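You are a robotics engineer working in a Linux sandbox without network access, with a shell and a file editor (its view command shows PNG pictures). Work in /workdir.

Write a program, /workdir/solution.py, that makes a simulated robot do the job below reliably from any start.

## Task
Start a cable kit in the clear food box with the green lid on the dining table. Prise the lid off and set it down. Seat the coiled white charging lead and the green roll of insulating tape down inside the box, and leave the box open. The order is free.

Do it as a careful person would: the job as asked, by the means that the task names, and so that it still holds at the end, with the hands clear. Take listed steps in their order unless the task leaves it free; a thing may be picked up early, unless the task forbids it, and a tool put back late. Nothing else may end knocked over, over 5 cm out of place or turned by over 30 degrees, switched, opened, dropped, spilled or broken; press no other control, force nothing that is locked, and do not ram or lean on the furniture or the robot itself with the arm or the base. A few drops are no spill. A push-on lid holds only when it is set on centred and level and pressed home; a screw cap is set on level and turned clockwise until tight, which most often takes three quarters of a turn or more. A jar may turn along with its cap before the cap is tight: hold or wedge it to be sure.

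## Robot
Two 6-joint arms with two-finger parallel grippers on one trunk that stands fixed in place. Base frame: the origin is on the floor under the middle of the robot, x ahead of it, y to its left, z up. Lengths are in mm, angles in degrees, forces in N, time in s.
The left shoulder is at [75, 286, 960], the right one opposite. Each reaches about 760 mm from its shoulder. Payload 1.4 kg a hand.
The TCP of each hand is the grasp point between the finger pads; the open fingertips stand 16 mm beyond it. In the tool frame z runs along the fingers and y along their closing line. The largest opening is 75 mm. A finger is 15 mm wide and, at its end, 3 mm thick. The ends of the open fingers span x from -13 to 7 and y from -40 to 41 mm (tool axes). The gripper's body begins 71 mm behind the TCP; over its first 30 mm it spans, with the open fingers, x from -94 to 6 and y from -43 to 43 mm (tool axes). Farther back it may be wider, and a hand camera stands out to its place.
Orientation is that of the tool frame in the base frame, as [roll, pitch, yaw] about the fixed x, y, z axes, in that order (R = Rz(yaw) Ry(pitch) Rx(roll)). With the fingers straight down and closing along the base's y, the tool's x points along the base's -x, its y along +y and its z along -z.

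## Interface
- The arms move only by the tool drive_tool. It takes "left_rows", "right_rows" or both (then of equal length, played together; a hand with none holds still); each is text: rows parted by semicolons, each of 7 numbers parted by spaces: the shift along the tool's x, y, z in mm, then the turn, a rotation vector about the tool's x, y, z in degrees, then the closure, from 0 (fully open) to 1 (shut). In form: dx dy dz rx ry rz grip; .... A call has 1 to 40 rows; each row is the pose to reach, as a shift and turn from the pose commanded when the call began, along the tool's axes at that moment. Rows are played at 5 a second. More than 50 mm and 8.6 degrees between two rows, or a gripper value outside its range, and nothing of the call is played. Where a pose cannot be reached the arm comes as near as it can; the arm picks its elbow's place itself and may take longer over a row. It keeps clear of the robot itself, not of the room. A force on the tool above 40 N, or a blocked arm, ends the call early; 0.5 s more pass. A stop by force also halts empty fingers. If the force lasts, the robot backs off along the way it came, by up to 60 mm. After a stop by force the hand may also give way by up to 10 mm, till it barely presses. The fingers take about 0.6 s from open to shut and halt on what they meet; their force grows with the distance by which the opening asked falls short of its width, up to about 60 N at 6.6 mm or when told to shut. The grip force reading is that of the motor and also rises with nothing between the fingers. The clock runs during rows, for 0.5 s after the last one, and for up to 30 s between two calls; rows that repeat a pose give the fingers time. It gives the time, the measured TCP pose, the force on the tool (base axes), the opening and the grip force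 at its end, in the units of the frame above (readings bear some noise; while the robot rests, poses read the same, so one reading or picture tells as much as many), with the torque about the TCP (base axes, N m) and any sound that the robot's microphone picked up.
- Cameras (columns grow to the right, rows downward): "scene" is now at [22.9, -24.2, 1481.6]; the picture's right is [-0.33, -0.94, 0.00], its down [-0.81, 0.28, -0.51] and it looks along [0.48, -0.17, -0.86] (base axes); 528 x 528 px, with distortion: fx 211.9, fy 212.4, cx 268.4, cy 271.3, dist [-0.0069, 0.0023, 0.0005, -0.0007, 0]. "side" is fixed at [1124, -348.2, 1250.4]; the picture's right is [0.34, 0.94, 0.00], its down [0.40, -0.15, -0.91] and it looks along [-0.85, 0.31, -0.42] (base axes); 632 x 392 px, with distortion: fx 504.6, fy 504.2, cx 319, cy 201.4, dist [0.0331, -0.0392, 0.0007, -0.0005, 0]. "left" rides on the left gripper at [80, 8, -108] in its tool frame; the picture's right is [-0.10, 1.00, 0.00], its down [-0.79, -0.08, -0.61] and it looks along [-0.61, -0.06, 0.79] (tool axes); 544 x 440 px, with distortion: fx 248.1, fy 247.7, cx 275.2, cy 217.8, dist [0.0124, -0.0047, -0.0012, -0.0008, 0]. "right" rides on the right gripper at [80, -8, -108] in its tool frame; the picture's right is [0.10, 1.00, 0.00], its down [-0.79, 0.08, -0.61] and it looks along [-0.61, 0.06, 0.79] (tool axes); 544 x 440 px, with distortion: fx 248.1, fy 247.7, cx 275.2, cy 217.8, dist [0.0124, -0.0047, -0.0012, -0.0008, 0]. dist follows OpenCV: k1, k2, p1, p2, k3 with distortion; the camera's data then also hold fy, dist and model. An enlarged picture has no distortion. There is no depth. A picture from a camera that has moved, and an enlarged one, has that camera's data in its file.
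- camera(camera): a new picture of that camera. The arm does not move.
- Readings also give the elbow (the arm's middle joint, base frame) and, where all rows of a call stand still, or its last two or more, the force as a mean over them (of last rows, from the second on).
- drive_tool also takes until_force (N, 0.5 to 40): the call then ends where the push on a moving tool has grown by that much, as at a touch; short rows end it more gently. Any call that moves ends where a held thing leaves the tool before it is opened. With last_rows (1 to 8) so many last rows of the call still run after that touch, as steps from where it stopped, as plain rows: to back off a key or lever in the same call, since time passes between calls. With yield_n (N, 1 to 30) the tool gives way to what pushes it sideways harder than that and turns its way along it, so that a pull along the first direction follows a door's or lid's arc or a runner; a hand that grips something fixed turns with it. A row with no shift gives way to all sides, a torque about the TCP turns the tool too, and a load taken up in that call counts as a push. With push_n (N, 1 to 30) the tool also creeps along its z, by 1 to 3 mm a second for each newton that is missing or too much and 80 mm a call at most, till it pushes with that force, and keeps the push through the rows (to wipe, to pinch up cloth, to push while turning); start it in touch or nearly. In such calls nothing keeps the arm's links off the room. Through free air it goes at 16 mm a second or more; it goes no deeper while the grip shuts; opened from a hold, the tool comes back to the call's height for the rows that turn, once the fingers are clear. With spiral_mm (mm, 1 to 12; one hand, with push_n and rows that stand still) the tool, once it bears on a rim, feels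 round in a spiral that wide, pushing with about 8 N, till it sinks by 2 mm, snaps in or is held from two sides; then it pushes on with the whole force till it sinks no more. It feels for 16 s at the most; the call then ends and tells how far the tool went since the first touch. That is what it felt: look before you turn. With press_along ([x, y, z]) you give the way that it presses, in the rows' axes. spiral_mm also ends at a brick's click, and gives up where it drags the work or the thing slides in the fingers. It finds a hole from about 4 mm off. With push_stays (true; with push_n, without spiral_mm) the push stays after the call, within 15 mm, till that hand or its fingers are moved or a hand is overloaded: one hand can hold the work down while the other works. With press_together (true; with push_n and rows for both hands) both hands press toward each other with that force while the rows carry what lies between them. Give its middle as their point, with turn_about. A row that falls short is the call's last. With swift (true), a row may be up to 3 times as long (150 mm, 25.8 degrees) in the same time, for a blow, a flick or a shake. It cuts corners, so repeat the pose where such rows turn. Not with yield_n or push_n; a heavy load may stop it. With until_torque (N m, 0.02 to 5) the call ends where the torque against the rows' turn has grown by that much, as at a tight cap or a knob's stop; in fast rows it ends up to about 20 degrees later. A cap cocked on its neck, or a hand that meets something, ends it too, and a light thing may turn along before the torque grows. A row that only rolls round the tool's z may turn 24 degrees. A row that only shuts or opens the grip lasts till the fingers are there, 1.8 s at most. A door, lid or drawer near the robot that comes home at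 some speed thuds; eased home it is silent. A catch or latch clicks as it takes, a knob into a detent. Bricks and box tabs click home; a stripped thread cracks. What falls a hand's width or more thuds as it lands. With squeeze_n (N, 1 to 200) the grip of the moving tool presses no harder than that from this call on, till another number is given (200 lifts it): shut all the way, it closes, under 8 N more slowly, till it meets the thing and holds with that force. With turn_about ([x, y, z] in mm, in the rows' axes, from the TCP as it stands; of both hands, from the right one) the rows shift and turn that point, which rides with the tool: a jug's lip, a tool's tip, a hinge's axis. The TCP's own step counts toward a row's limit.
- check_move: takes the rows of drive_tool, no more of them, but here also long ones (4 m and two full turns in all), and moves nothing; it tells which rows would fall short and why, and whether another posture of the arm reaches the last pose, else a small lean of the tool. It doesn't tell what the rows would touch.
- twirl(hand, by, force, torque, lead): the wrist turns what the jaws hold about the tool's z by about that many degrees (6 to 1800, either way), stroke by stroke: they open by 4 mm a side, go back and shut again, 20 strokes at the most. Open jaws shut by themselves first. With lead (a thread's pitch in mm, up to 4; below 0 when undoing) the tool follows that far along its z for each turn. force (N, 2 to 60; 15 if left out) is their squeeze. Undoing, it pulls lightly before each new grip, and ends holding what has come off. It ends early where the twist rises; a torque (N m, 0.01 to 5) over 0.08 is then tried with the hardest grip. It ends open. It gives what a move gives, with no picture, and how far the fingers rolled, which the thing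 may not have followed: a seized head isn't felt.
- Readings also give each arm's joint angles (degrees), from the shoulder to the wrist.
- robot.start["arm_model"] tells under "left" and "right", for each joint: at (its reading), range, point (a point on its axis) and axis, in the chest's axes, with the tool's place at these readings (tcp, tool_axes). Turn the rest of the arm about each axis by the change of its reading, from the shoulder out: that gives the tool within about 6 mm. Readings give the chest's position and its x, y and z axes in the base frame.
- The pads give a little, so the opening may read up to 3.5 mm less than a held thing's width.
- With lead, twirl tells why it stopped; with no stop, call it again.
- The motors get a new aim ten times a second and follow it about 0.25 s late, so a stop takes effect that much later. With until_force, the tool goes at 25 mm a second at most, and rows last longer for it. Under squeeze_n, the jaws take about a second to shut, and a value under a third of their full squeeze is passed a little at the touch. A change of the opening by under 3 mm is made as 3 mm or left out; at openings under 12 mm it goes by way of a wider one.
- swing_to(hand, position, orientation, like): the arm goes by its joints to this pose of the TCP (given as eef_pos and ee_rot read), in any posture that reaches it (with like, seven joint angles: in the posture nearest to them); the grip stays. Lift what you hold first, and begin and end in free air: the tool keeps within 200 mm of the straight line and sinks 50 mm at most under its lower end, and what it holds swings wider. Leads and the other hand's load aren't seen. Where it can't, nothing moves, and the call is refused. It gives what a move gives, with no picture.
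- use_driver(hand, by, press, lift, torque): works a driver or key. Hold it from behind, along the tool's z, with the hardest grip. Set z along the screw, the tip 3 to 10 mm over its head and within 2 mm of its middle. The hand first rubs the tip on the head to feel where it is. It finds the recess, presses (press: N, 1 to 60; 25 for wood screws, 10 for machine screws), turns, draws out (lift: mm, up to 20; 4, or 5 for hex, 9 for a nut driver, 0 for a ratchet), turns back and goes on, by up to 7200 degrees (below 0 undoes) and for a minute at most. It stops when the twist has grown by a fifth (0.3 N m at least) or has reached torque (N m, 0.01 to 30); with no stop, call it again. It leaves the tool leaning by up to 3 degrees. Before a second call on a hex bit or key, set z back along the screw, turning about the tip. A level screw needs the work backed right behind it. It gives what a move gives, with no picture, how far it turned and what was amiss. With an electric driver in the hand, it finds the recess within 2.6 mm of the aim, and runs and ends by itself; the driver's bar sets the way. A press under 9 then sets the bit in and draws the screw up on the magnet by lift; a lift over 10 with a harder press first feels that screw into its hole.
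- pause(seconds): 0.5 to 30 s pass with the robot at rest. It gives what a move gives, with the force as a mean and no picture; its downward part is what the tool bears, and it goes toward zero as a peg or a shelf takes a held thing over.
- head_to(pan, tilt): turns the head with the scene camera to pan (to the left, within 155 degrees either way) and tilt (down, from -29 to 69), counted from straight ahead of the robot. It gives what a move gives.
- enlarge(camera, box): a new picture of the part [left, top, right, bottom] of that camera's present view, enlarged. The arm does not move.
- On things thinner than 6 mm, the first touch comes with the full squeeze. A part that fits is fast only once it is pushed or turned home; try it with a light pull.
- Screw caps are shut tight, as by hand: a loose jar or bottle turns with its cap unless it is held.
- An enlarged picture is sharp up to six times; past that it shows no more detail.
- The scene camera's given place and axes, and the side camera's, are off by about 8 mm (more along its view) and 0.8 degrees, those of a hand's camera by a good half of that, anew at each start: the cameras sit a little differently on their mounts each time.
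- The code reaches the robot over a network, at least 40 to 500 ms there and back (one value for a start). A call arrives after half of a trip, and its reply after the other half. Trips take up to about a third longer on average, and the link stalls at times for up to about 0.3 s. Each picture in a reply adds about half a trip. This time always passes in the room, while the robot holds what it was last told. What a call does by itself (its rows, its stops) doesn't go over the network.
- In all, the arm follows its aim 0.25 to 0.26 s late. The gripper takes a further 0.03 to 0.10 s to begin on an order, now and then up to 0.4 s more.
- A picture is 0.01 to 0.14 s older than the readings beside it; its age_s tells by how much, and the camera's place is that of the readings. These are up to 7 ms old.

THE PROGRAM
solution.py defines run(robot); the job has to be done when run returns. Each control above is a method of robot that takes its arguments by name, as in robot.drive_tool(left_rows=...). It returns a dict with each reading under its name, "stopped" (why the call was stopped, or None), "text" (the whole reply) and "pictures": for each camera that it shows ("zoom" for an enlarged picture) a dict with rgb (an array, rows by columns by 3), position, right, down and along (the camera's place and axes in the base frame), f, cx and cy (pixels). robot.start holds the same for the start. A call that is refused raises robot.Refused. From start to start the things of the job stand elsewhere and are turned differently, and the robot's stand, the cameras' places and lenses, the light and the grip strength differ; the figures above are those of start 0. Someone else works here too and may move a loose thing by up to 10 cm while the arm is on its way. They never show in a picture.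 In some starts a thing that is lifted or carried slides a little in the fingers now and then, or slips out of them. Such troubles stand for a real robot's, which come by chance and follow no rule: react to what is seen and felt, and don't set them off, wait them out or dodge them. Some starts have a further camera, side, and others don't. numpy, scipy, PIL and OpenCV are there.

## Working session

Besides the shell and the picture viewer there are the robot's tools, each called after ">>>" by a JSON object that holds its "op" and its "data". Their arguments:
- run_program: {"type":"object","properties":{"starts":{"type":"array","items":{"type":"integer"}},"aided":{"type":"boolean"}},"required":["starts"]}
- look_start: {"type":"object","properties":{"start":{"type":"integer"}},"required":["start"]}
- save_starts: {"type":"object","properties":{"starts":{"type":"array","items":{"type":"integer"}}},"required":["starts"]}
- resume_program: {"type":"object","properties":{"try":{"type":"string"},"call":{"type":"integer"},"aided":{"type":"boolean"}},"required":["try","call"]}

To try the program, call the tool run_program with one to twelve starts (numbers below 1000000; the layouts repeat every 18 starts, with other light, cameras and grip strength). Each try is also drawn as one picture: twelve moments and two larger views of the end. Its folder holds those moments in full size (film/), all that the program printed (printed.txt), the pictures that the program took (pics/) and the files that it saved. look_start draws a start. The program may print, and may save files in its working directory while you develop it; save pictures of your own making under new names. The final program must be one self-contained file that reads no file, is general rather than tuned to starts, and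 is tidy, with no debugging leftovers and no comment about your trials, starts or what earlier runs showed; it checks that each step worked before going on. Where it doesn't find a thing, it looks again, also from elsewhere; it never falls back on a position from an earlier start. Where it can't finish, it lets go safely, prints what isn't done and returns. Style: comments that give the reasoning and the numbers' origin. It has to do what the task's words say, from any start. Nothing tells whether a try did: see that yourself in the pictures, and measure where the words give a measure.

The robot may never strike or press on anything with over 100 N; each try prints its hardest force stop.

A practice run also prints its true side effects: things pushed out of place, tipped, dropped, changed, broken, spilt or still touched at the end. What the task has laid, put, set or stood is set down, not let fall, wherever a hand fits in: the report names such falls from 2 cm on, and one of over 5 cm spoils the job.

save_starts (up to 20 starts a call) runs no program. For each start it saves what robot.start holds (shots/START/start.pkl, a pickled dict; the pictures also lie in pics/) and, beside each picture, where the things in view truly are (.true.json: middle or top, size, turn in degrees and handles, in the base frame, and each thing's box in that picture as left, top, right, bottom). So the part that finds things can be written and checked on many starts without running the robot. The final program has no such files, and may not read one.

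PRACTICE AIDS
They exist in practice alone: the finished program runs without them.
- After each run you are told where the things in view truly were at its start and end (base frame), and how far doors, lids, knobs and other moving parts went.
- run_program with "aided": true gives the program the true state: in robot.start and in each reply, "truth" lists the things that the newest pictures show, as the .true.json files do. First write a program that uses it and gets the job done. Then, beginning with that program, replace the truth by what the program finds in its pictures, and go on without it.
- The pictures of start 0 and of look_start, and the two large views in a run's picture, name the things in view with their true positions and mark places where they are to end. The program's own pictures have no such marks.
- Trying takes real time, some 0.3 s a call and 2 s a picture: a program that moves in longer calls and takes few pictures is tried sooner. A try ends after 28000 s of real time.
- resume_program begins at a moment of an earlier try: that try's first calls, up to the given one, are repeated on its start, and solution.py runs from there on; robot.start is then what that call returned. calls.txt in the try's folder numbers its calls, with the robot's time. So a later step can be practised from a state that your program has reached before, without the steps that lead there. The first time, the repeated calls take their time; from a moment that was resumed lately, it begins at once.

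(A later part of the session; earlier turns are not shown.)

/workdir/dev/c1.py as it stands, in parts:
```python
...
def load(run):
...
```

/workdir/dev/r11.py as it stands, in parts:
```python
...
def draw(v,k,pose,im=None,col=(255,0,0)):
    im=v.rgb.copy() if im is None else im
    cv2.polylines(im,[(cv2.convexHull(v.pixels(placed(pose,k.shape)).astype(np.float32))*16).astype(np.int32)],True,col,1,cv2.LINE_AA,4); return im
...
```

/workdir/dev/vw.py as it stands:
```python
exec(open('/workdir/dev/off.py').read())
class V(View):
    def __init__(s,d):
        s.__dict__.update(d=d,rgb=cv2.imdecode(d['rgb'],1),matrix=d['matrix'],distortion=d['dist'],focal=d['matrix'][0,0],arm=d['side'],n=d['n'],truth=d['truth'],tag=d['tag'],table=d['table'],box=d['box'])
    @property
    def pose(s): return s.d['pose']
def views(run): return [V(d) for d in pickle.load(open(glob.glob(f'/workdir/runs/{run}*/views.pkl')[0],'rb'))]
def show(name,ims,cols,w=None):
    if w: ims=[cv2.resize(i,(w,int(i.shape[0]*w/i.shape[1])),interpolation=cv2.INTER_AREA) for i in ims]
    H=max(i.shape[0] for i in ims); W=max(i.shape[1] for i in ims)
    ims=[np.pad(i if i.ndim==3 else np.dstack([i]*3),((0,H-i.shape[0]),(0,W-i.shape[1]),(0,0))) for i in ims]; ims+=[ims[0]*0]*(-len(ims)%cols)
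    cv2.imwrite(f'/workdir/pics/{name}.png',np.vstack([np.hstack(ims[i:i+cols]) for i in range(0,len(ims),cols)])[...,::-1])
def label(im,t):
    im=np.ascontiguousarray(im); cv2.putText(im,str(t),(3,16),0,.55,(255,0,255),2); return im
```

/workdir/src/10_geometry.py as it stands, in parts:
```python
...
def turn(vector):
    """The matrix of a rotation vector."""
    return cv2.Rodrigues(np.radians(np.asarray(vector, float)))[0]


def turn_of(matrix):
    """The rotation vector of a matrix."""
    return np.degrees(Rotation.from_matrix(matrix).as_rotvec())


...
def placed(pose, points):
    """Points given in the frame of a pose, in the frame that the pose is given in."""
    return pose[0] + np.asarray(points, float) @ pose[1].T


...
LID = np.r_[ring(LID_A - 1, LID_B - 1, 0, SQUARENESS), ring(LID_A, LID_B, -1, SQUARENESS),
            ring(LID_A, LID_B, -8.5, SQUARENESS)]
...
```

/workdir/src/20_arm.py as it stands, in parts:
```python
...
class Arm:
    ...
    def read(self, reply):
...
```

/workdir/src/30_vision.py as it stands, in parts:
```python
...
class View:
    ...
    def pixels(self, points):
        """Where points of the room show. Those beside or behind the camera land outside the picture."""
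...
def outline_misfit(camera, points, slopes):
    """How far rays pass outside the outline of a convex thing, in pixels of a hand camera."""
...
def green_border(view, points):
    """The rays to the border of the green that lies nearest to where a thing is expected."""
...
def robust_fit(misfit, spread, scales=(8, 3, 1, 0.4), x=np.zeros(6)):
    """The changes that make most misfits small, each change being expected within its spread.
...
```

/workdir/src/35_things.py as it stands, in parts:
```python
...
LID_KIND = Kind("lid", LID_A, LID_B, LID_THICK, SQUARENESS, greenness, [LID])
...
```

```bash
cd /workdir; cat > dev/l5.py <<'E'
exec(open('/workdir/dev/r11.py').read().split("if __name__")[0])
ims=[]
for run in sys.argv[1:]:
    sc=pickle.load(open(f'/workdir/runs/{run}/scenes.pkl','rb'))[0]; last=None
    for v in views(run):
        if v.tag!='lid_from_hand': last=None if v.tag=='survey' else last; continue
        if v.n>112: break
        guess=last or sc[max(k for k in sc if k<=v.n)]['poses']['lid']
        slopes=green_border(v,placed(guess,LID)); cam=v.pose; pivot=v.d['hand'][0]
        def moved(x):
            s=turn(x[3:]); return pivot+s@(guess[0]-pivot)+x[:3],s@guess[1]
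        mis=lambda x: outline_misfit(cam,placed(moved(x),LID),slopes)
        x=robust_fit(mis,np.array([4]*3+[1.5]*3)); d=mis(x); last=moved(x)
        print(run,v.n,v.arm,len(d),'agree %.2f in %.2f out %.2f'%((abs(d)<1.2).mean(),(d<-1.2).mean(),(d>1.2).mean()),x,last[0],turn_of(last[1]))
        if run=='061_start17' and v.n>60:
            im=draw(v,LID_KIND,last); px=v.pixels(placed(cam,np.c_[slopes,np.ones(len(slopes))]*100))
            for p,e in zip(px,d): cv2.circle(im,tuple(p.round().astype(int)),1,(0,0,255) if abs(e)<1.2 else (255,0,255),-1)
            ims.append(label(im[:300,100:340],v.n))
show('t',ims,5,380)
E
python3 dev/l5.py 061_start17 061_start37 061_start38 061_start40 061_start42; sed -n 104,114p runs/061_start17/calls.txt
```

```text
061_start17 36 left 208 agree 0.95 in 0.00 out 0.05 [-1.7  2.  -2.4 -0.2 -0.3 -0.3] [529.8   8.9 835.2] [-0.2 -0.3  0.3]
061_start17 40 left 194 agree 0.98 in 0.00 out 0.02 [-1.1 -0.5 -1.  -0.  -0.3  0.2] [529.    8.5 834.5] [-0.2 -0.6  0.4]
061_start17 43 left 161 agree 0.99 in 0.00 out 0.01 [-0.4 -0.6 -0.7 -0.1 -0.1  0.2] [528.9   8.1 833.9] [-0.3 -0.6  0.6]
061_start17 66 right 237 agree 0.52 in 0.43 out 0.05 [-0.6 -0.3 -1.2  0.3  0.1 -0. ] [531.9   6.7 836.4] [0.3 0.1 3.5]
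061_start17 69 right 257 agree 0.35 in 0.28 out 0.37 [-0.6  2.2  7.7  0.5  0.1  0.2] [530.8   9.1 845.1] [0.8 0.2 3.7]
061_start17 77 right 236 agree 0.53 in 0.42 out 0.06 [-0.4 -0.5 -1.2  0.3  0.1 -0.1] [532.1   6.6 836.5] [0.3 0.1 3.5]
061_start17 81 right 253 agree 0.36 in 0.27 out 0.37 [-0.7  2.1  7.2  0.5  0.1  0.2] [531.    8.9 844.7] [0.9 0.2 3.7]
061_start17 89 right 236 agree 0.53 in 0.41 out 0.06 [-0.6 -0.4 -1.3  0.3  0.2 -0. ] [531.8   6.7 836.1] [0.3 0.2 3.5]
061_start17 92 right 255 agree 0.36 in 0.27 out 0.37 [-0.5  2.   7.7  0.5  0.   0.2] [531.    8.8 844.9] [0.8 0.2 3.7]
061_start17 100 right 240 agree 0.54 in 0.41 out 0.05 [-0.6 -0.3 -1.2  0.2  0.2 -0. ] [531.9   6.7 836.1] [0.2 0.2 3.5]
061_start17 104 right 247 agree 0.49 in 0.49 out 0.03 [ 0.2 -0.2 -0.3  0.1 -0.2 -0. ] [532.2   6.5 835.9] [ 0.3 -0.   3.5]
061_start17 108 right 255 agree 0.89 in 0.01 out 0.10 [-0.6  1.2  0.6 -2.7 -0.3  0.2] [531.4   7.5 832.3] [-2.4 -0.2  3.7]
061_start37 36 left 208 agree 0.99 in 0.01 out 0.00 [ 0.2  4.6 -3.6 -0.4 -0.2 -0.8] [533.2   0.4 835.9] [-0.4 -0.2 -0.8]
061_start37 39 left 192 agree 0.99 in 0.01 out 0.01 [-0.3 -0.2 -1.2 -0.2 -0.3 -0.1] [532.7   0.  835.4] [-0.5 -0.5 -1. ]
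061_start37 43 left 171 agree 0.99 in 0.00 out 0.01 [-0.4  0.1 -0.3 -0.1 -0.1  0.2] [532.6   0.4 835.4] [-0.6 -0.6 -0.8]
061_start37 67 left 220 agree 1.00 in 0.00 out 0.00 [-0.5  2.  -2.3 -1.  -0.6 -0.4] [534.7  -3.  838.6] [-1.  -0.6  2.5]
061_start37 70 left 214 agree 0.86 in 0.13 out 0.01 [-0.4 -0.  -0.6 -0.  -0.1 -0.2] [534.  -3. 838.] [-1.1 -0.7  2.3]
061_start37 74 left 233 agree 0.97 in 0.00 out 0.03 [-0.4  2.1 -0.1 -0.   0.  -0.2] [533.3  -1.  838. ] [-1.1 -0.7  2.1]
061_start38 36 left 223 agree 1.00 in 0.00 out 0.00 [-4.1  3.4 -2.3 -0.4 -0.2 -0.4] [464.1 -53.6 835.9] [-0.4 -0.2 -1. ]
061_start38 39 left 213 agree 0.98 in 0.00 out 0.02 [-0.9  0.3 -0.7 -0.2 -0.1  0.2] [463.6 -53.1 835.7] [-0.6 -0.3 -0.8]
061_start38 43 left 169 agree 0.99 in 0.00 out 0.01 [-0.9 -0.7 -0.3 -0.  -0.1  0.2] [463.  -53.6 835.6] [-0.6 -0.4 -0.6]
061_start38 69 left 226 agree 1.00 in 0.00 out 0.00 [-1.6  1.  -2.7 -0.6 -0.3 -0.6] [467.2 -57.4 835.8] [-0.6 -0.3  1.3]
061_start38 73 left 174 agree 0.99 in 0.00 out 0.01 [-0.2  0.3 -0.1 -0.  -0.2  0. ] [467.2 -57.1 835.8] [-0.6 -0.5  1.3]
061_start38 76 left 219 agree 0.98 in 0.00 out 0.02 [-0.5  1.9  0.2 -0.  -0.2 -0.2] [466.3 -55.2 836. ] [-0.6 -0.6  1.1]
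061_start40 36 right 205 agree 1.00 in 0.00 out 0.00 [-3.6 -3.8 -2.1  0.6 -0.6  0.7] [528.8  43.7 835.8] [ 0.6 -0.6  0.2]
061_start40 40 right 204 agree 1.00 in 0.00 out 0.00 [-0.7 -0.5 -0.7  0.2 -0.3 -0.1] [528.2  43.2 835.9] [ 0.8 -0.9  0.1]
061_start40 44 right 204 agree 0.97 in 0.03 out 0.00 [ 0.2 -0.3 -0.5  0.2 -0.   0.2] [528.   43.1 835.7] [ 1.1 -0.9  0.3]
061_start40 64 left 203 agree 1.00 in 0.00 out 0.00 [-1.3  1.2 -1.6 -0.7 -0.4 -0.8] [530.4  49.1 836.1] [-0.7 -0.5 -4.1]
061_start40 67 left 170 agree 0.99 in 0.00 out 0.01 [-0.5  0.  -0.5  0.1 -0.2 -0.1] [529.7  49.1 835.4] [-0.6 -0.6 -4.2]
061_start40 71 left 200 agree 0.98 in 0.00 out 0.02 [-0.6  2.6  0.7  0.2  0.  -0.3] [528.8  51.6 835.9] [-0.4 -0.6 -4.5]
061_start42 36 right 206 agree 1.00 in 0.00 out 0.00 [-4.3 -2.2 -2.5  0.5  0.3  0.7] [520.2  55.7 834.5] [0.5 0.3 1.1]
061_start42 40 right 213 agree 0.99 in 0.00 out 0.01 [-0.6 -0.6 -1.2  0.4 -0.2 -0.2] [520.1  54.9 834.1] [0.9 0.1 0.9]
061_start42 44 right 211 agree 0.99 in 0.00 out 0.01 [ 0.   0.1 -0.6  0.2 -0.1  0. ] [520.1  55.  833.8] [1.1 0.  0.9]
061_start42 69 left 221 agree 1.00 in 0.00 out 0.00 [-0.4  1.2  0.2 -0.7  0.2  0.2] [524.5  58.9 837.9] [-0.7  0.2 -2.6]
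061_start42 72 left 185 agree 0.98 in 0.01 out 0.01 [-1.1  0.1 -0.2 -0.1 -0.1 -0.2] [523.1  58.9 837.8] [-0.8  0.1 -2.8]
061_start42 76 left 230 agree 0.93 in 0.00 out 0.07 [ 0.   1.8  0.9  0.1 -0.3 -0. ] [523.   60.7 838.6] [-0.7 -0.2 -2.8]
104 163.1 s camera
105 165.3 s drive_tool
106 166.7 s drive_tool
107 168.1 s drive_tool
108 168.4 s camera
109 170.6 s drive_tool
110 172.0 s drive_tool
111 173.6 s drive_tool
112 176.6 s drive_tool
113 176.9 s camera
114 181.3 s drive_tool
```

View /workdir/pics/t.png

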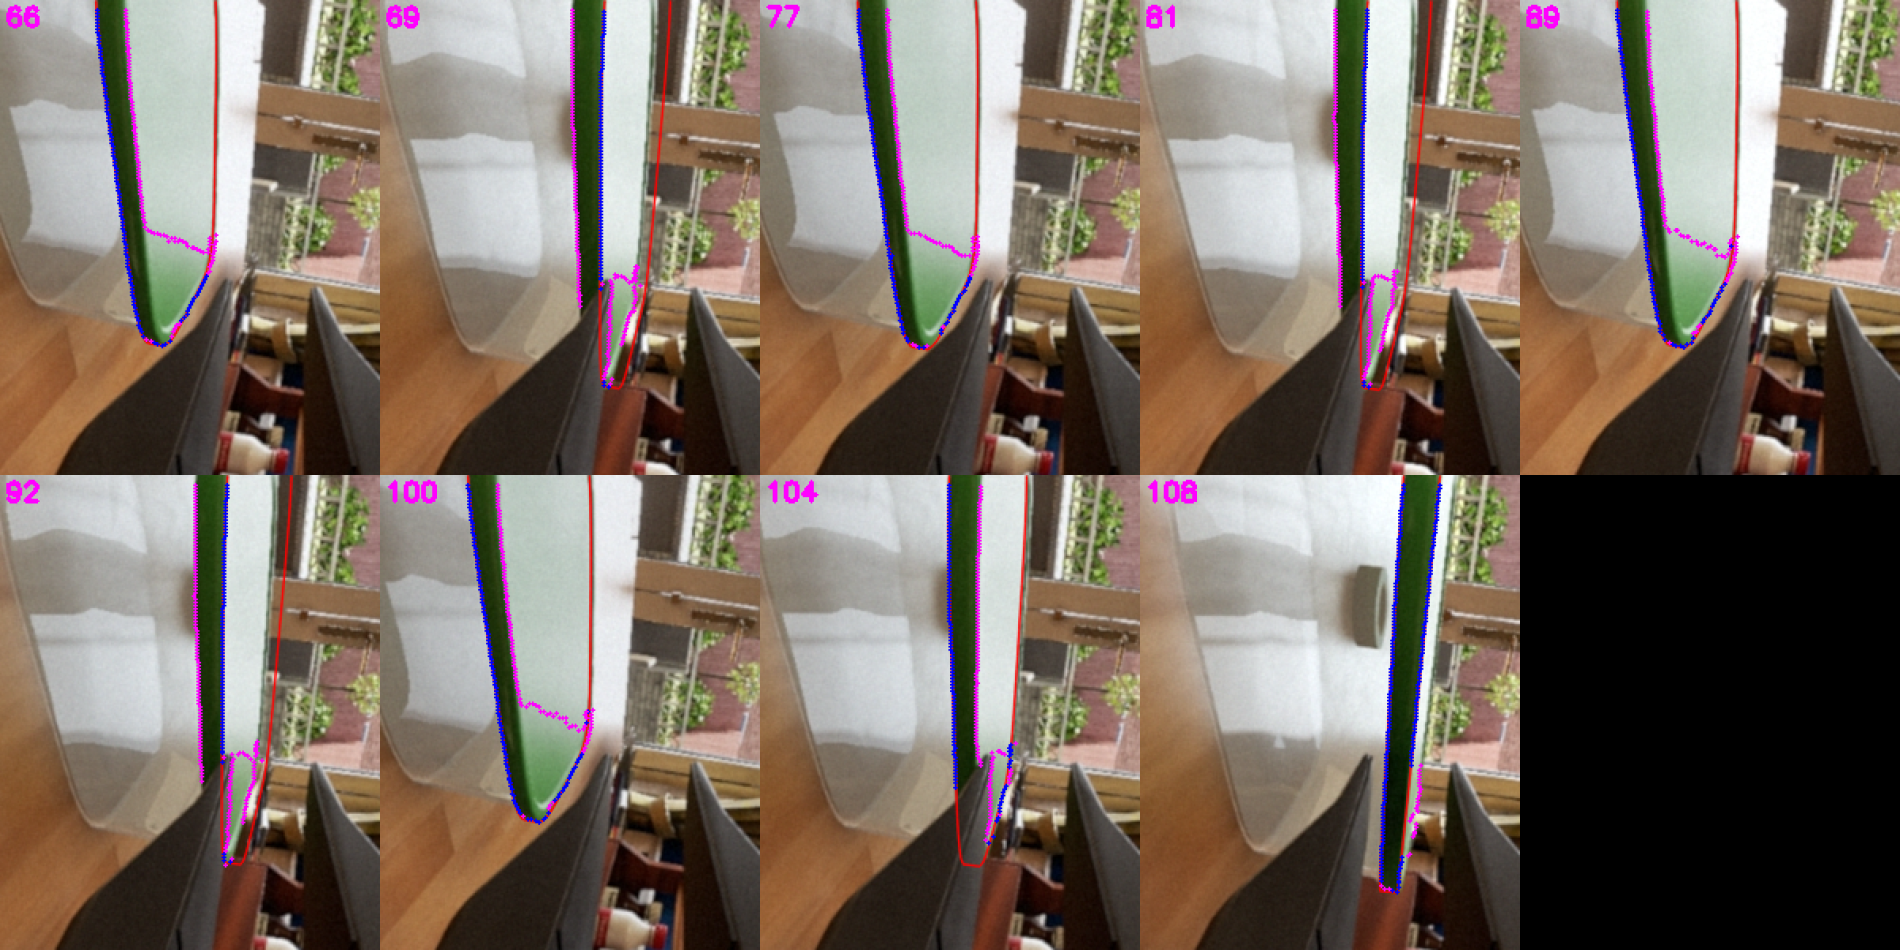

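```bash
cd /workdir/src; wc -l *.py; cat b.sh; cat 10_geometry.py 20_arm.py
```

```text
   107 10_geometry.py
   238 20_arm.py
   187 30_vision.py
   127 35_things.py
   144 40_calibration.py
    40 45_room.py
    96 48_scene.py
   125 50_prise.py
   117 55_lid.py
   265 60_items.py
    52 70_run.py
    86 90_debug.py
     2 ed.py
    12 x1.py
    24 x10.py
    13 x11.py
    14 x12.py
    15 x13.py
    23 x14.py
    22 x15.py
    41 x2.py
    33 x20.py
    38 x21.py
    19 x22.py
     5 x23.py
    15 x24.py
    27 x25.py
    24 x26.py
    28 x3.py
    41 x4.py
    24 x5.py
    12 x6.py
    31 x7.py
    18 x8.py
    19 x9.py
  2084 total
#!/bin/bash
# b.sh [experiment]: with an argument, adds the debug layer and that experiment
cd /workdir/src; if [ -z "$1" ]; then cat [1-8]*.py > ../solution.py; else cat [1-8]*.py 90_debug.py $1 > ../solution.py; fi; python3 -m py_compile ../solution.py
"""Opens the food box, lays its lid on the table and seats the coiled lead and the tape in the box.

Lengths are in mm, angles in degrees, forces in N. A pose is a pair (position, matrix of axes).
"""
import collections
import itertools

import cv2
import numpy as np
from scipy import ndimage
from scipy.optimize import least_squares
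from scipy.spatial import ConvexHull
from scipy.spatial.transform import Rotation

UP = np.array([0.0, 0.0, 1.0])
WIDEST = 75.0  # the largest opening of a hand


class Trouble(Exception):
    """A step cannot be finished."""


class NoSeat(Trouble):
    """An item finds too little room in the box."""


# ---------------------------------------------------------------- geometry

def turn(vector):
    """The matrix of a rotation vector."""
    return cv2.Rodrigues(np.radians(np.asarray(vector, float)))[0]


def turn_of(matrix):
    """The rotation vector of a matrix."""
    return np.degrees(Rotation.from_matrix(matrix).as_rotvec())


def length(vector):
    return float(np.linalg.norm(vector))


def unit(vector):
    return np.asarray(vector, float) / length(vector)


def level(heading):
    """The level unit vector of a heading."""
    return turn(UP * heading)[:, 0]


def heading_of(vector):
    return float(np.degrees(np.arctan2(vector[1], vector[0])))


def wrapped(angle, period=360):
    return (angle + period / 2) % period - period / 2


def aim(heading, pitch, roll=0):
    """Tool axes with the fingers along a heading and pitched down; unrolled, they close level."""
    return turn(UP * heading) @ turn([0, 90 + pitch, 0]) @ turn(UP * roll)


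def placed(pose, points):
    """Points given in the frame of a pose, in the frame that the pose is given in."""
    return pose[0] + np.asarray(points, float) @ pose[1].T


def within(pose, points):
    """The inverse of placed."""
    return (np.asarray(points, float) - pose[0]) @ pose[1]


def chain(outer, inner):
    return placed(outer, inner[0]), outer[1] @ inner[1]


def lying(x, y, z, yaw):
    """The pose of a thing that lies level."""
    return np.array([x, y, z], float), turn(UP * yaw)


def yaw_of(pose):
    return heading_of(pose[1][:, 0])


def tilt_of(pose):
    return float(np.degrees(np.arccos(np.clip(pose[1][2, 2], -1, 1))))


def ring(a, b, z, power=2.0, count=72):
    """Points of the level curve |x/a|^power + |y/b|^power = 1."""
    angles = np.arange(count) * 2 * np.pi / count
    c, s = np.cos(angles), np.sin(angles)
    radius = (abs(c) ** power + abs(s) ** power) ** (-1 / power)
    return np.c_[a * radius * c, b * radius * s, np.full(count, float(z))]


# The things' shapes, measured in pictures. The lid's frame is at the middle of its top, x along it.
LID_A, LID_B, LID_THICK, SQUARENESS = 92.1, 67.6, 9.0, 4.9
LID = np.r_[ring(LID_A - 1, LID_B - 1, 0, SQUARENESS), ring(LID_A, LID_B, -1, SQUARENESS),
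            ring(LID_A, LID_B, -8.5, SQUARENESS)]
SHUT_HEIGHT = 73.0  # the top of the shut box over the table
USUAL_TABLE = 760.0  # a dining table's height: a first guess, which the calibration refines


# ---------------------------------------------------------------- arms

# The joints' springs in N m per radian, from how far the tool yields to a known push.
JOINT_SPRING = np.array([80, 80, 80, 10, 10, 10.0])
JOINT_MARGIN = 3.0  # targets keep this far from the joints' ends, which leaves room for corrections
LEAST_BEND = 28.0  # of the elbow: a straighter arm swings about, and its force reading runs wild
STICKING = 12.0  # friction holds a stretched arm up to this far off its command; that is under 2 N
MM_PER_DEGREE = 0.5  # where a pose is not fully in reach, the tool's turn gives way before its place


class Arm:
    """One arm. Its joints truly stand at their readings plus `offset`, which calibration finds."""

    def __init__(self, start, side):
        model = start["arm_model"][side]
        chest = np.array(start["chest position"], float), np.array(start["chest axes"], float).T
        self.side, self.sign = side, 1 if side == "left" else -1
        self.real = [i for i, axis in enumerate(model["axis"]) if length(axis) > 0.5]
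        self.zero = np.array(model["at"], float)[self.real]
        self.low, self.high = np.array(model["range"], float)[self.real].T
        self.usable = self.low + JOINT_MARGIN, self.high - JOINT_MARGIN
        self.usable[0][2] = LEAST_BEND
        self.points = placed(chest, model["point"])[self.real]
        self.axes = np.array([unit(chest[1] @ model["axis"][i]) for i in self.real])
        self.tool = placed(chest, model["tcp"]), chest[1] @ Rotation.from_matrix(
            np.array(model["tool_axes"], float).T).as_matrix()
        self.offset = np.zeros(6)
        self.mount = np.zeros(3)  # the hand camera's true place less its given one, in tool axes
        self.read(start)
        self.command, self.gap_command = self.q.copy(), self.gap

    def read(self, reply):
        side = self.side
        self.reading = (np.array(reply[side + "_eef_pos"], float),
                        Rotation.from_euler("xyz", reply[side + "_ee_rot"], degrees=True).as_matrix())
        self.gap = reply[side + "_finger_gap"]
        # The pose is given more finely than the angles, so the angles are taken from it.
        angles = np.array(reply[side + "_joint angles"], float)[self.real]
        self.q = self.solve(self.reading, angles, np.zeros(6), self.low - 5, self.high + 5)[0]

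    def forward(self, q):
        """The tool's pose at these angles, and its shift and turn per radian of each joint."""
        R, shift, points, axes = np.eye(3), np.zeros(3), [], []
        for point, axis, angle in zip(self.points, self.axes, q - self.zero):
            points.append(R @ point + shift)
            axes.append(R @ axis)
            step = turn(axis * angle)
            shift, R = shift + R @ (point - step @ point), R @ step
        pose = chain((shift, R), self.tool)
        return pose, np.r_[np.cross(axes, pose[0] - np.array(points)).T, np.transpose(axes)]

    def solve(self, pose, q, offset, low, high):
        """Damped Newton steps to the angles that come nearest to a pose; gives them and the miss."""
        q = np.clip(q, low, high)
        for _ in range(40):
            (p, R), J = self.forward(q + offset)
            error = np.r_[pose[0] - p, turn_of(pose[1] @ R.T) * MM_PER_DEGREE]
            J = np.r_[np.radians(J[:3]), J[3:] * MM_PER_DEGREE]
            free = np.ones(6)
            for _ in range(2):  # the second pass leaves out the joints that press on their ends
                A = J * free
                step = np.linalg.solve(A.T @ A + 0.01 * np.eye(6), A.T @ error)
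                free = free * ~(((q <= low) & (step < 0)) | ((q >= high) & (step > 0)))
            if abs(step).max() < 0.005:
                break
            q = np.clip(q + step * min(1, 20 / abs(step).max()), low, high)
        return q, length(error)

    def nearest(self, pose, near):
        """The usable readings at which the tool truly comes nearest to a pose, and the miss."""
        low, high = self.usable
        q, miss = self.solve(pose, near, self.offset, low, high)
        # With the wrist also bent aside and rolled, the fourth joint stalls before its end.
        most = high[3] - abs(q[4] - 90) * np.sin(np.radians(q[5])) ** 2 / 5
        if q[3] > most:
            return self.solve(pose, q, self.offset, low, np.r_[high[:3], most, high[4:]])
        return q, miss

    def angles(self, pose, near=None):
        return self.nearest(pose, self.q if near is None else near)[0]

    def reaches(self, pose):
        return self.nearest(pose, self.zero)[1] < 0.5

    def pose_at(self, q):
        return self.forward(q + self.offset)[0]

    @property
    def pose(self):
        return self.pose_at(self.q)

    def line(self, pose, speed, start):
        """Angles along the straight way from the angles `start` to a pose, one set for each row."""
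        p, R = self.pose_at(start)
        shift, spin = pose[0] - p, turn_of(pose[1] @ R.T)
        count = int(max(length(shift) / speed, length(spin) / min(7, speed / 3))) + 1
        path = [start]
        for part in np.arange(1, count + 1) / count:
            path.append(self.angles((p + shift * part, turn(spin * part) @ R), path[-1]))
        return path

    def pressing(self, pose, force, point):
        """The command at which the springs hold the tool at a pose while its point pushes so."""
        q = self.angles(pose)
        (_, R), J = self.forward(q + self.offset)
        torque = (J[:3].T @ force + J[3:].T @ np.cross(R @ point, force)) / 1000
        return q + np.degrees(torque / JOINT_SPRING)

    def row(self, q, origin):
        p, R = self.forward(q)[0]
        return np.r_[within(origin, p), turn_of(origin[1].T @ R)]

    def rows(self, path):
        """The rows of drive_tool for angles along a way."""
        origin = self.forward(self.command)[0]
        grip = float(np.clip(1 - self.gap_command / WIDEST, 0, 1))
        return "; ".join(" ".join(f"{v:.3f}" for v in [*self.row(q, origin), grip]) for q in path)

    def row_sized(self, a, b):
        """Whether the step between two sets of angles is within a row's 50 mm and 8.6 degrees."""
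        step = self.row(b, self.forward(a)[0])
        return length(step[:3]) < 47 and length(step[3:]) < 8.2


def resampled(path, count):
    """That many evenly spread steps along a way, without its beginning."""
    path = np.array(path)
    at = np.arange(1, count + 1) * (len(path) - 1) / count
    return np.array([np.interp(at, np.arange(len(path)), column) for column in path.T]).T


class Body:
    """Both arms and the cameras, in the terms of the calibrated room."""

    def __init__(self, robot):
        self.robot = robot
        self.left, self.right = self.arms = [Arm(robot.start, side) for side in ("left", "right")]
        self.head_error = np.zeros(6)  # the scene camera's true shift and turn from its given pose
        self.table = USUAL_TABLE
        self.sounds = ""

    def other(self, arm):
        return self.right if arm is self.left else self.left

    def call(self, name, **arguments):
        reply = getattr(self.robot, name)(**arguments)
        self.sounds += str(reply.get("heard") or "")
        if "left_eef_pos" in reply:
            for arm in self.arms:
                arm.read(reply)
        return reply

    def play(self, paths, hold=0, **options):
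        """Drives arms along ways of angles, together. False if the robot stopped by itself."""
        paths = {arm: np.clip(path, arm.low + 0.5, arm.high - 0.5) for arm, path in paths.items()}
        count = max(len(path) for path in paths.values()) - 1
        while True:
            steps = {arm: resampled(path, count) for arm, path in paths.items()}
            if all(arm.row_sized(a, b) for arm, path in steps.items()
                   for a, b in zip([paths[arm][0], *path], path)):
                break
            count += 1 + count // 4
        steps = {arm: np.r_[path, np.repeat(path[-1:], hold, 0)] for arm, path in steps.items()}
        for first in range(0, count + hold, 40):
            part = {arm: path[first:first + 40] for arm, path in steps.items()}
            reply = self.call("drive_tool", **options,
                              **{arm.side + "_rows": arm.rows(path) for arm, path in part.items()})
            for arm, path in part.items():
                arm.command = arm.q.copy() if reply["stopped"] else path[-1]
            if reply["stopped"]:
                return False
        return True

    def drive(self, paths, hold):
        if not self.play(paths, hold):
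            raise Trouble("an arm met something on its way")

    def go(self, targets, speed=30, exact=False):
        """Moves tools straight to poses, `speed` mm a row. Friction leaves a tool some millimetres
        short; with `exact`, what is missing is added to the command, twice at the most."""
        paths = {arm: arm.line(pose, speed, arm.command) for arm, pose in targets.items()}
        self.drive(paths, hold=3 if speed >= 15 else 1)  # a soft arm needs time to come to rest
        goals = {arm: arm.command.copy() for arm in targets}
        for _ in range(2 if exact else 0):
            off = {arm: q for arm, q in goals.items() if length(arm.pose_at(q)[0] - arm.pose[0]) > 1.5}
            if off:
                self.ease({arm: arm.command + q - arm.q for arm, q in off.items()})

    def ease(self, commands, rows=2):
        """Moves the commands to other angles, joint by joint."""
        self.drive({arm: np.linspace(arm.command, q, rows + 1) for arm, q in commands.items()}, hold=1)

    def creep(self, arm, pose, speed=5):
        """A short, straight move into possible contact. Gives how far the tool ends above the pose.
        What is missing is added in steps, till the command leads by more than friction explains."""
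        lead, goal = np.clip(arm.command - arm.q, -0.7, 0.7), arm.angles(pose)
        self.drive({arm: [arm.command, *(arm.line(pose, speed, arm.q)[1:] + lead)]}, hold=1)
        for step in range(5):
            miss = arm.pose_at(goal)[0] - arm.pose[0]
            near = length(miss) < 2 or (step > 0 and miss[2] > -4 and length(miss[:2]) < 3)
            if near or length(arm.pose_at(arm.command)[0] - arm.pose[0]) > 2 * STICKING:
                break
            self.ease({arm: arm.command + (goal - arm.q) * min(0.8, 8 / length(miss))})
        return arm.pose[0][2] - pose[0][2]

    def shift(self, arm, by):
        """Creeps by that much from where a tool is."""
        self.creep(arm, (arm.pose[0] + by, arm.pose[1]), 7)

    def rise(self, arm, height, speed=15):
        """Takes a tool straight up, till it is that high over the table."""
        self.go({arm: (np.r_[arm.pose[0][:2], self.table + height], arm.pose[1])}, speed)

    def grip(self, gaps, squeeze=200):
        """Sets the fingers' openings with the arms at rest."""
        for arm, gap in gaps.items():
            arm.gap_command = gap
        self.play({arm: [arm.command] * 2 for arm in gaps}, hold=2, squeeze_n=squeeze)

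    def look(self, arm=None, box=None):
        """A new view from a hand's camera or, with no arm, the head's; with a box, enlarged."""
        name = arm.side if arm else "scene"
        if box is None:
            picture = self.call("camera", camera=name)["pictures"][name]
        else:
            picture = self.call("enlarge", camera=name, box=[int(v) for v in box])["pictures"]["zoom"]
        return View(self, picture, arm)

    def look_closely(self, view, point, radius):
        """An enlarged view of that much around a point, from the camera that took a whole view."""
        height, width = view.rgb.shape[:2]
        # An enlargement is sharp up to six times.
        part = np.clip(2 * radius * view.focal / length(point - view.pose[0]) / height, 1 / 6, 1)
        half = np.array([width, height]) * part / 2
        middle = np.clip(view.pixels(point), half, [width, height] - half)
        return self.look(view.arm, [*(middle - half), *(middle + half)])
```

```bash
cd /workdir/src; cat 30_vision.py 35_things.py
```

```text
# ---------------------------------------------------------------- pictures

FINE = 248.0  # a hand camera's focal length: misfits are counted in its pixels


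class View:
    """A picture with its camera's place, which follows later changes of the calibration."""

    def __init__(self, body, picture, arm):
        self.body, self.arm, self.rgb, self.focal = body, arm, picture["rgb"], picture["f"]
        self.matrix = np.array([[picture["f"], 0, picture["cx"]],
                                [0, picture.get("fy", picture["f"]), picture["cy"]], [0, 0, 1.0]])
        self.distortion = np.array(picture.get("dist", [0] * 5), float)
        axes = np.array([picture["right"], picture["down"], picture["along"]], float).T
        self.given = np.array(picture["position"], float), Rotation.from_matrix(axes).as_matrix()
        if arm:
            self.q = arm.q.copy()
            self.on_tool = within(arm.reading, self.given[0]), arm.reading[1].T @ self.given[1]

    @property
    def pose(self):
        if self.arm:
            return chain(self.arm.pose_at(self.q), (self.on_tool[0] + self.arm.mount, self.on_tool[1]))
        return chain(self.given, (self.body.head_error[:3], turn(self.body.head_error[3:])))

    def pixels(self, points):
        """Where points of the room show. Those beside or behind the camera land outside the picture."""
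        local = within(self.pose, points)
        flat = np.clip(local[..., :2] / np.maximum(local[..., 2:], 1e-3), -2.5, 2.5).reshape(-1, 2)
        x, y = flat.T
        k1, k2, p1, p2, k3 = self.distortion[:5]
        r2 = np.minimum(x * x + y * y, 3.0)
        radial = 1 + r2 * (k1 + r2 * (k2 + r2 * k3))
        bent = np.c_[x * radial + 2 * p1 * x * y + p2 * (r2 + 2 * x * x),
                     y * radial + 2 * p2 * x * y + p1 * (r2 + 2 * y * y), np.ones_like(x)]
        return (bent @ self.matrix.T)[:, :2].reshape(local.shape[:-1] + (2,))

    def slopes(self, pixels):
        """The rays of pixels, as x / z and y / z in the camera's axes."""
        pixels = np.asarray(pixels, np.float64).reshape(-1, 1, 2)
        return cv2.undistortPoints(pixels, self.matrix, self.distortion).reshape(-1, 2)

    def shows(self, points, border=3):
        pixels = self.pixels(points)
        return ((pixels >= border) & (pixels < np.array(self.rgb.shape[1::-1]) - border)).all(-1)

    def scale(self, point):
        """The pixels per mm at a point."""
        return self.focal / max(within(self.pose, point)[2], 50)

    def plan(self, picture, middle, reach, grain):
        """A picture of this view laid on the level plane through a point: its values, the points
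        they belong to, and which of them are in view."""
        steps = np.arange(-reach, reach + grain / 2, grain)
        points = middle + np.stack([*np.meshgrid(steps, steps), np.zeros((len(steps),) * 2)], -1)
        values = cv2.remap(picture, self.pixels(points).astype(np.float32), None, cv2.INTER_LINEAR)
        return values, points, self.shows(points, 1)


def blobs(mask, least):
    """The connected parts of a mask with at least that many pixels, the largest first."""
    count, labels, stats, _ = cv2.connectedComponentsWithStats(mask.astype(np.uint8))
    order = 1 + np.argsort(-stats[1:, cv2.CC_STAT_AREA])
    return [labels == i for i in order if stats[i, cv2.CC_STAT_AREA] >= least]


def disc(radius):
    return cv2.getStructuringElement(cv2.MORPH_ELLIPSE, (2 * round(radius) + 1,) * 2)


def greenness(rgb):
    """How far green outweighs both other colours. The 25 keeps the grain of dark parts from counting."""
    smooth = cv2.GaussianBlur(rgb.astype(np.float32), (0, 0), 0.7)
    return (smooth[..., 1] - np.maximum(smooth[..., 0], smooth[..., 2])) / (smooth[..., 1] + 25)


def paleness(rgb):
    """High for white, middling for the milky box, and low for wood, green and the dark hands."""
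    smooth = cv2.GaussianBlur(rgb.astype(np.float32), (0, 0), 0.7)
    return smooth.min(2) / (smooth.max(2) + 100)


def strandedness(rgb, scale):
    """High where white strands and gaps take turns within a centimetre, and low on anything smooth.
    Unlike whiteness, this tells the lead from the milky box and from the gloss on the table."""
    smooth = cv2.GaussianBlur(rgb.astype(np.float32), (0, 0), 0.5)
    white, probe = smooth.min(2), disc(max(2, 5 * scale))
    high, low, brightest = (cv2.morphologyEx(picture, way, probe) for picture, way in (
        (white, cv2.MORPH_CLOSE), (white, cv2.MORPH_OPEN), (smooth.max(2), cv2.MORPH_CLOSE)))
    return np.minimum((high - low) / (high + 100) * (high / (brightest + 1)) ** 2, 0.25)


def green(rgb):
    return cv2.morphologyEx((greenness(rgb) > 0.07).astype(np.uint8), cv2.MORPH_OPEN, np.ones((3, 3)))


def border_points(rgb, mask):
    """Points of a blob's outer border, set to a fraction of a pixel where the colour is half way.
    Stretches along something black are left out: there a finger hides the true border."""
    contours, _ = cv2.findContours(mask.astype(np.uint8), cv2.RETR_EXTERNAL, cv2.CHAIN_APPROX_NONE)
    points = max(contours, key=len)[:, 0].astype(float)
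    smooth = ndimage.gaussian_filter1d(points, 2.5, axis=0, mode="wrap")
    along = np.roll(smooth, -1, 0) - np.roll(smooth, 1, 0)
    outward = along[:, ::-1] * [-1, 1] / (np.linalg.norm(along, axis=1, keepdims=True) + 1e-9)
    keep = ((points > 5) & (points < np.array(mask.shape[::-1]) - 6)).all(1)
    keep &= np.arange(len(points)) % max(2, len(points) // 200) == 0
    points, outward = points[keep], outward[keep]
    if not len(points):
        return points
    steps = np.arange(-3.5, 4.6, 0.5)
    across = (points[:, None] + steps[:, None] * outward[:, None]).astype(np.float32)
    colours = cv2.remap(rgb.astype(np.float32), across, None, cv2.INTER_LINEAR)
    inner, outer = colours[:, :3].mean(1, keepdims=True), colours[:, -3:].mean(1, keepdims=True)
    change = outer - inner
    outside = np.clip(((colours - inner) * change).sum(-1) / ((change ** 2).sum(-1) + 1e-6), 0, 1)
    points = points + (steps[-1] + 0.25 - outside.sum(1, keepdims=True) * 0.5) * outward
    return points[outer[:, 0].max(1) > 75]


def outline_misfit(camera, points, slopes):
    """How far rays pass outside the outline of a convex thing, in pixels of a hand camera."""
    local = within(camera, points)
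    local = local[local[:, 2] > 8]
    if len(local) < 20:
        return np.full(len(slopes), FINE)
    sides = ConvexHull(local[:, :2] / local[:, 2:], qhull_options="QJ").equations
    return (slopes @ sides[:, :2].T + sides[:, 2]).max(1) * FINE


def green_border(view, points):
    """The rays to the border of the green that lies nearest to where a thing is expected."""
    expected = np.zeros(view.rgb.shape[:2], np.uint8)
    cv2.fillConvexPoly(expected, cv2.convexHull(view.pixels(points).astype(np.int32)), 1)
    away = ndimage.distance_transform_edt(1 - expected)
    parts = blobs(green(view.rgb), max(40, expected.sum() / 30))[:5]
    far = [np.median(away[part]) for part in parts]
    border = [border_points(view.rgb, part) for part, d in zip(parts, far) if d < min(far) + 10]
    border = np.concatenate(border) if border else []
    return view.slopes(border) if len(border) >= 20 else None


def robust_fit(misfit, spread, scales=(8, 3, 1, 0.4), x=np.zeros(6)):
    """The changes that make most misfits small, each change being expected within its spread.
    The misfits that count are narrowed down step by step, so that stray points drop out."""
    def residuals(x, scale):
        d = misfit(x)  # neighbours share their errors, so all together count as ten points
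        return np.r_[np.sign(d) * scale * np.sqrt(np.log1p((d / scale) ** 2) * 10 / len(d)), x / spread]
    for scale in scales:
        x = least_squares(residuals, x, args=(scale * 2,), x_scale=spread, max_nfev=20).x
    return x


def fit_green(view, shape, guess, spread, pivot=None):
    """Fits a convex green thing to its outline, beginning at a guess; `spread` tells how far that
    may be off in shift and in turn about a pivot. Gives the pose and the rays that agree, or None."""
    slopes = green_border(view, placed(guess, shape))
    if slopes is None:
        return None
    camera, pivot = view.pose, guess[0] if pivot is None else pivot

    def moved(x):
        spin = turn(x[3:])
        return pivot + spin @ (guess[0] - pivot) + x[:3], spin @ guess[1]

    def misfit(x):
        return outline_misfit(camera, placed(moved(x), shape), slopes)

    x = robust_fit(misfit, np.array(spread, float))
    agree = abs(misfit(x)) < max(0.4, min(1.2, 1.5 * FINE / view.focal))
    return (moved(x), slopes[agree]) if agree.sum() >= max(20, 0.4 * len(slopes)) else None


def lid_in_plan(view, middle, reach, height):
    """A rough pose of the lid, if a green patch of its size lies at that height near a point."""
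    grain = 3.0
    colours, points, _ = view.plan(view.rgb, np.r_[middle[:2], height - 4], reach, grain)
    # A disc wider than the tape's wall fits into the lid alone, which parts the two where they meet.
    broad = cv2.morphologyEx(green(colours), cv2.MORPH_OPEN, disc(22 / grain))
    for part in blobs(broad, 0.5 * 4 * LID_A * LID_B / grain ** 2):
        (x, y), (a, b), angle = cv2.minAreaRect(points[part][:, :2].astype(np.float32))
        if a < b:
            a, b, angle = b, a, angle + 90
        if abs(a - 2 * LID_A) < 30 and abs(b - 2 * LID_B) < 30:
            return lying(x, y, height, wrapped(angle, 180))
    return None


# ---------------------------------------------------------------- the things

class Kind:
    """A thing whose outline from above is the curve |x/a|^power + |y/b|^power = 1. Its frame is at
    the middle of its top. `shape` are points on its hull, `cue` tells it from the table, and `hole`
    is the part of its half sizes that shows the ground."""

    def __init__(self, name, a, b, height, power, cue, shape, hole=0.0):
        self.name, self.a, self.b, self.height, self.power = name, a, b, height, power
        self.cue, self.shape, self.hole = cue, np.concatenate(shape), hole

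    def likeness(self, view, point):
        """How much each pixel of a view looks like the thing, if that lies near a point."""
        return self.cue(view.rgb, view.scale(point)) if self.cue is strandedness else self.cue(view.rgb)

    def outside(self, local):
        """About how far points in the thing's frame lie outside its outline, seen from above."""
        x, y = abs(local[..., 0]) + 1e-6, abs(local[..., 1]) + 1e-6
        size = ((x / self.a) ** self.power + (y / self.b) ** self.power) ** (1 / self.power)
        slope = np.hypot((x / self.a / size) ** (self.power - 1) / self.a,
                         (y / self.b / size) ** (self.power - 1) / self.b)
        return (size - 1) / slope

    def room(self, pose, points):
        """How near a set of points, or each of several, comes to the thing."""
        local = within(pose, points)
        return np.maximum(self.outside(local), local[..., 2]).min(-1)


LID_KIND = Kind("lid", LID_A, LID_B, LID_THICK, SQUARENESS, greenness, [LID])
BOX = Kind("box", 88.0, 65.0, 69.0, SQUARENESS, paleness,
           [ring(88, 65, 0, SQUARENESS), ring(82, 59, -64, SQUARENESS), ring(79, 56, -69, SQUARENESS)])
TAPE = Kind("tape", 31.0, 31.0, 19.0, 2.0, greenness, [ring(31, 31, 0), ring(31, 31, -19)], 0.35)
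COIL = Kind("lead", 47.0, 34.0, 22.0, 2.0, strandedness, [ring(47, 34, -2), ring(47, 34, -20)], 0.4)


def spot(view, kind, middle, reach, yaws=range(0, 180, 15)):
    """Rough poses of a thing whose top lies near a point, with their contrast, the likeliest first.
    Its outline is laid on the picture everywhere and compared with what is just outside, sector by
    sector. Two sectors of eight may be hidden; a patch of sun or a long edge fails in more."""
    camera, plane = view.pose[0], middle - UP * kind.height / 2
    grain, band = (4.0, 12) if kind is BOX else (np.clip(length(plane - camera) / view.focal, 2, 3), 8)
    picture, points, shown = view.plan(kind.likeness(view, plane), plane, reach + 1.6 * kind.a, grain)
    picture[~shown] = np.median(picture[shown]) if shown.any() else 0
    half = int((kind.a + band + kind.height) / grain)
    rows, columns = np.mgrid[-half:half + 1, -half:half + 1]
    sectors = (np.arctan2(rows, columns) / np.pi * 4).round().astype(int) % 8

    def mean_over(mask):
        return cv2.filter2D(picture.astype(np.float32), -1, (mask / max(mask.sum(), 1)).astype(np.float32))

    yaws = [0] if kind.a == kind.b else list(yaws)
    scores = []
    for yaw in yaws:
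        sight = placed(lying(*middle, yaw), kind.shape) - camera
        shadow = camera + sight * (plane - camera)[2] / sight[:, 2:] - plane
        inside = np.zeros(sectors.shape, np.uint8)
        cv2.fillConvexPoly(inside, cv2.convexHull((shadow[:, :2] / grain + half).round().astype(np.int32)), 1)
        depth = (ndimage.distance_transform_edt(inside) - ndimage.distance_transform_edt(1 - inside)) * grain
        hole = mean_over(depth > depth.max() - kind.hole * kind.b) if kind.hole else -np.inf
        contrasts = [mean_over((sectors == i) & (depth > 0) & (depth <= band))
                     - np.maximum(mean_over((sectors == i) & (depth < 0) & (depth >= -band)), hole)
                     for i in range(8)]
        scores.append(np.sort(contrasts, 0)[2:5].mean(0))
    best = np.where(abs(points - plane).max(2) <= reach, np.max(scores, 0), -1)
    peaks = np.argwhere((best == ndimage.maximum_filter(best, int(kind.b / grain))) & (best > 0.015))
    found = [(best[i, j], lying(*points[i, j, :2], middle[2], yaws[np.argmax(np.array(scores)[:, i, j])]))
             for i, j in sorted(peaks, key=lambda peak: -best[tuple(peak)])[:4]]
    return found


def edges_near(view, picture, points, reach):
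    """Looks across the outline of points for the outermost place where a picture's value falls steeply.
    Gives the rays to these places, and at how many places the outline is in view."""
    corners = cv2.convexHull(view.pixels(points).astype(np.float32))[:, 0].astype(float)
    corners = np.r_[corners, corners[:1]]
    run = np.r_[0, np.cumsum(np.linalg.norm(np.diff(corners, axis=0), axis=1))]
    outline = np.stack([np.interp(np.arange(120) * run[-1] / 120, run, c) for c in corners.T], 1)
    along = np.roll(outline, -1, 0) - np.roll(outline, 1, 0)
    outward = along[:, ::-1] * [1, -1] / (np.linalg.norm(along, axis=1, keepdims=True) + 1e-9)
    scale = view.scale(points.mean(0))
    steps = np.arange(-reach * scale - 3, reach * scale + 3, 0.25)
    across = outline[:, None] + steps[:, None] * outward[:, None]
    seen = ((across >= 0) & (across < np.array(picture.shape[::-1]) - 1)).all((1, 2))
    values = cv2.remap(picture, across.astype(np.float32), None, cv2.INTER_LINEAR)
    fall = -ndimage.gaussian_filter1d(values, 4, axis=1, order=1, mode="nearest")
    steep = (fall == ndimage.maximum_filter1d(fall, 9, axis=1)) & (fall > 0.5 * fall.max(1, keepdims=True))
    steep &= fall > 0.0015  # per quarter pixel; the wood's own figure stays below this
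    last = len(steps) - 1 - np.argmax(steep[:, ::-1], 1)
    edges = across[np.arange(len(across)), last][seen & steep.any(1)]
    return (view.slopes(edges) if len(edges) else edges), seen.sum()


def fit_edges(view, kind, guess, spread, reach=10):
    """Fits a thing to its edges, beginning at a guess; `spread` tells how far that may be off in
    shift and turn. Gives the pose and the part of its outline that agrees."""
    camera, picture, share = view.pose, kind.likeness(view, guess[0]), 0.0
    scale = FINE / length(guess[0] - camera[0])  # of misfits, per mm

    def moved(x):
        return guess[0] + x[:3], turn(x[3:]) @ guess[1]

    def misfit(x):
        return outline_misfit(camera, placed(moved(x), kind.shape), slopes) / scale

    x = np.zeros(6)
    for width in (reach, 5):
        slopes, seen = edges_near(view, picture, placed(moved(x), kind.shape), width)
        if len(slopes) < 25:
            return guess, 0.0
        x = robust_fit(misfit, np.array(spread, float), (width / 3, 0.8), x)
        share = (abs(misfit(x)) < 2.2).sum() / max(seen, 70)
    return moved(x), share


def locate(view, kind, middle, reach, yaws=range(0, 180, 15)):
    """The level pose of a thing whose top lies near a point, or None if it does not show there."""
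    # The head is too far off to judge a small thing's height, which is known anyway.
    spread = [8, 8, 4, 1.5, 1.5, 10] if view.arm else [8, 8, 0.5, 0.3, 0.3, 10]
    for contrast, rough in spot(view, kind, middle, reach, yaws)[:2]:
        pose, share = fit_edges(view, kind, rough, spread)
        # In the milky box a thing still gives 0.09 and 0.6; glare halves the contrast, but not the share.
        if share > 0.45 and contrast > (0.03 if share > 0.7 else 0.06):
            return lying(*pose[0], yaw_of(pose))
    return None
```

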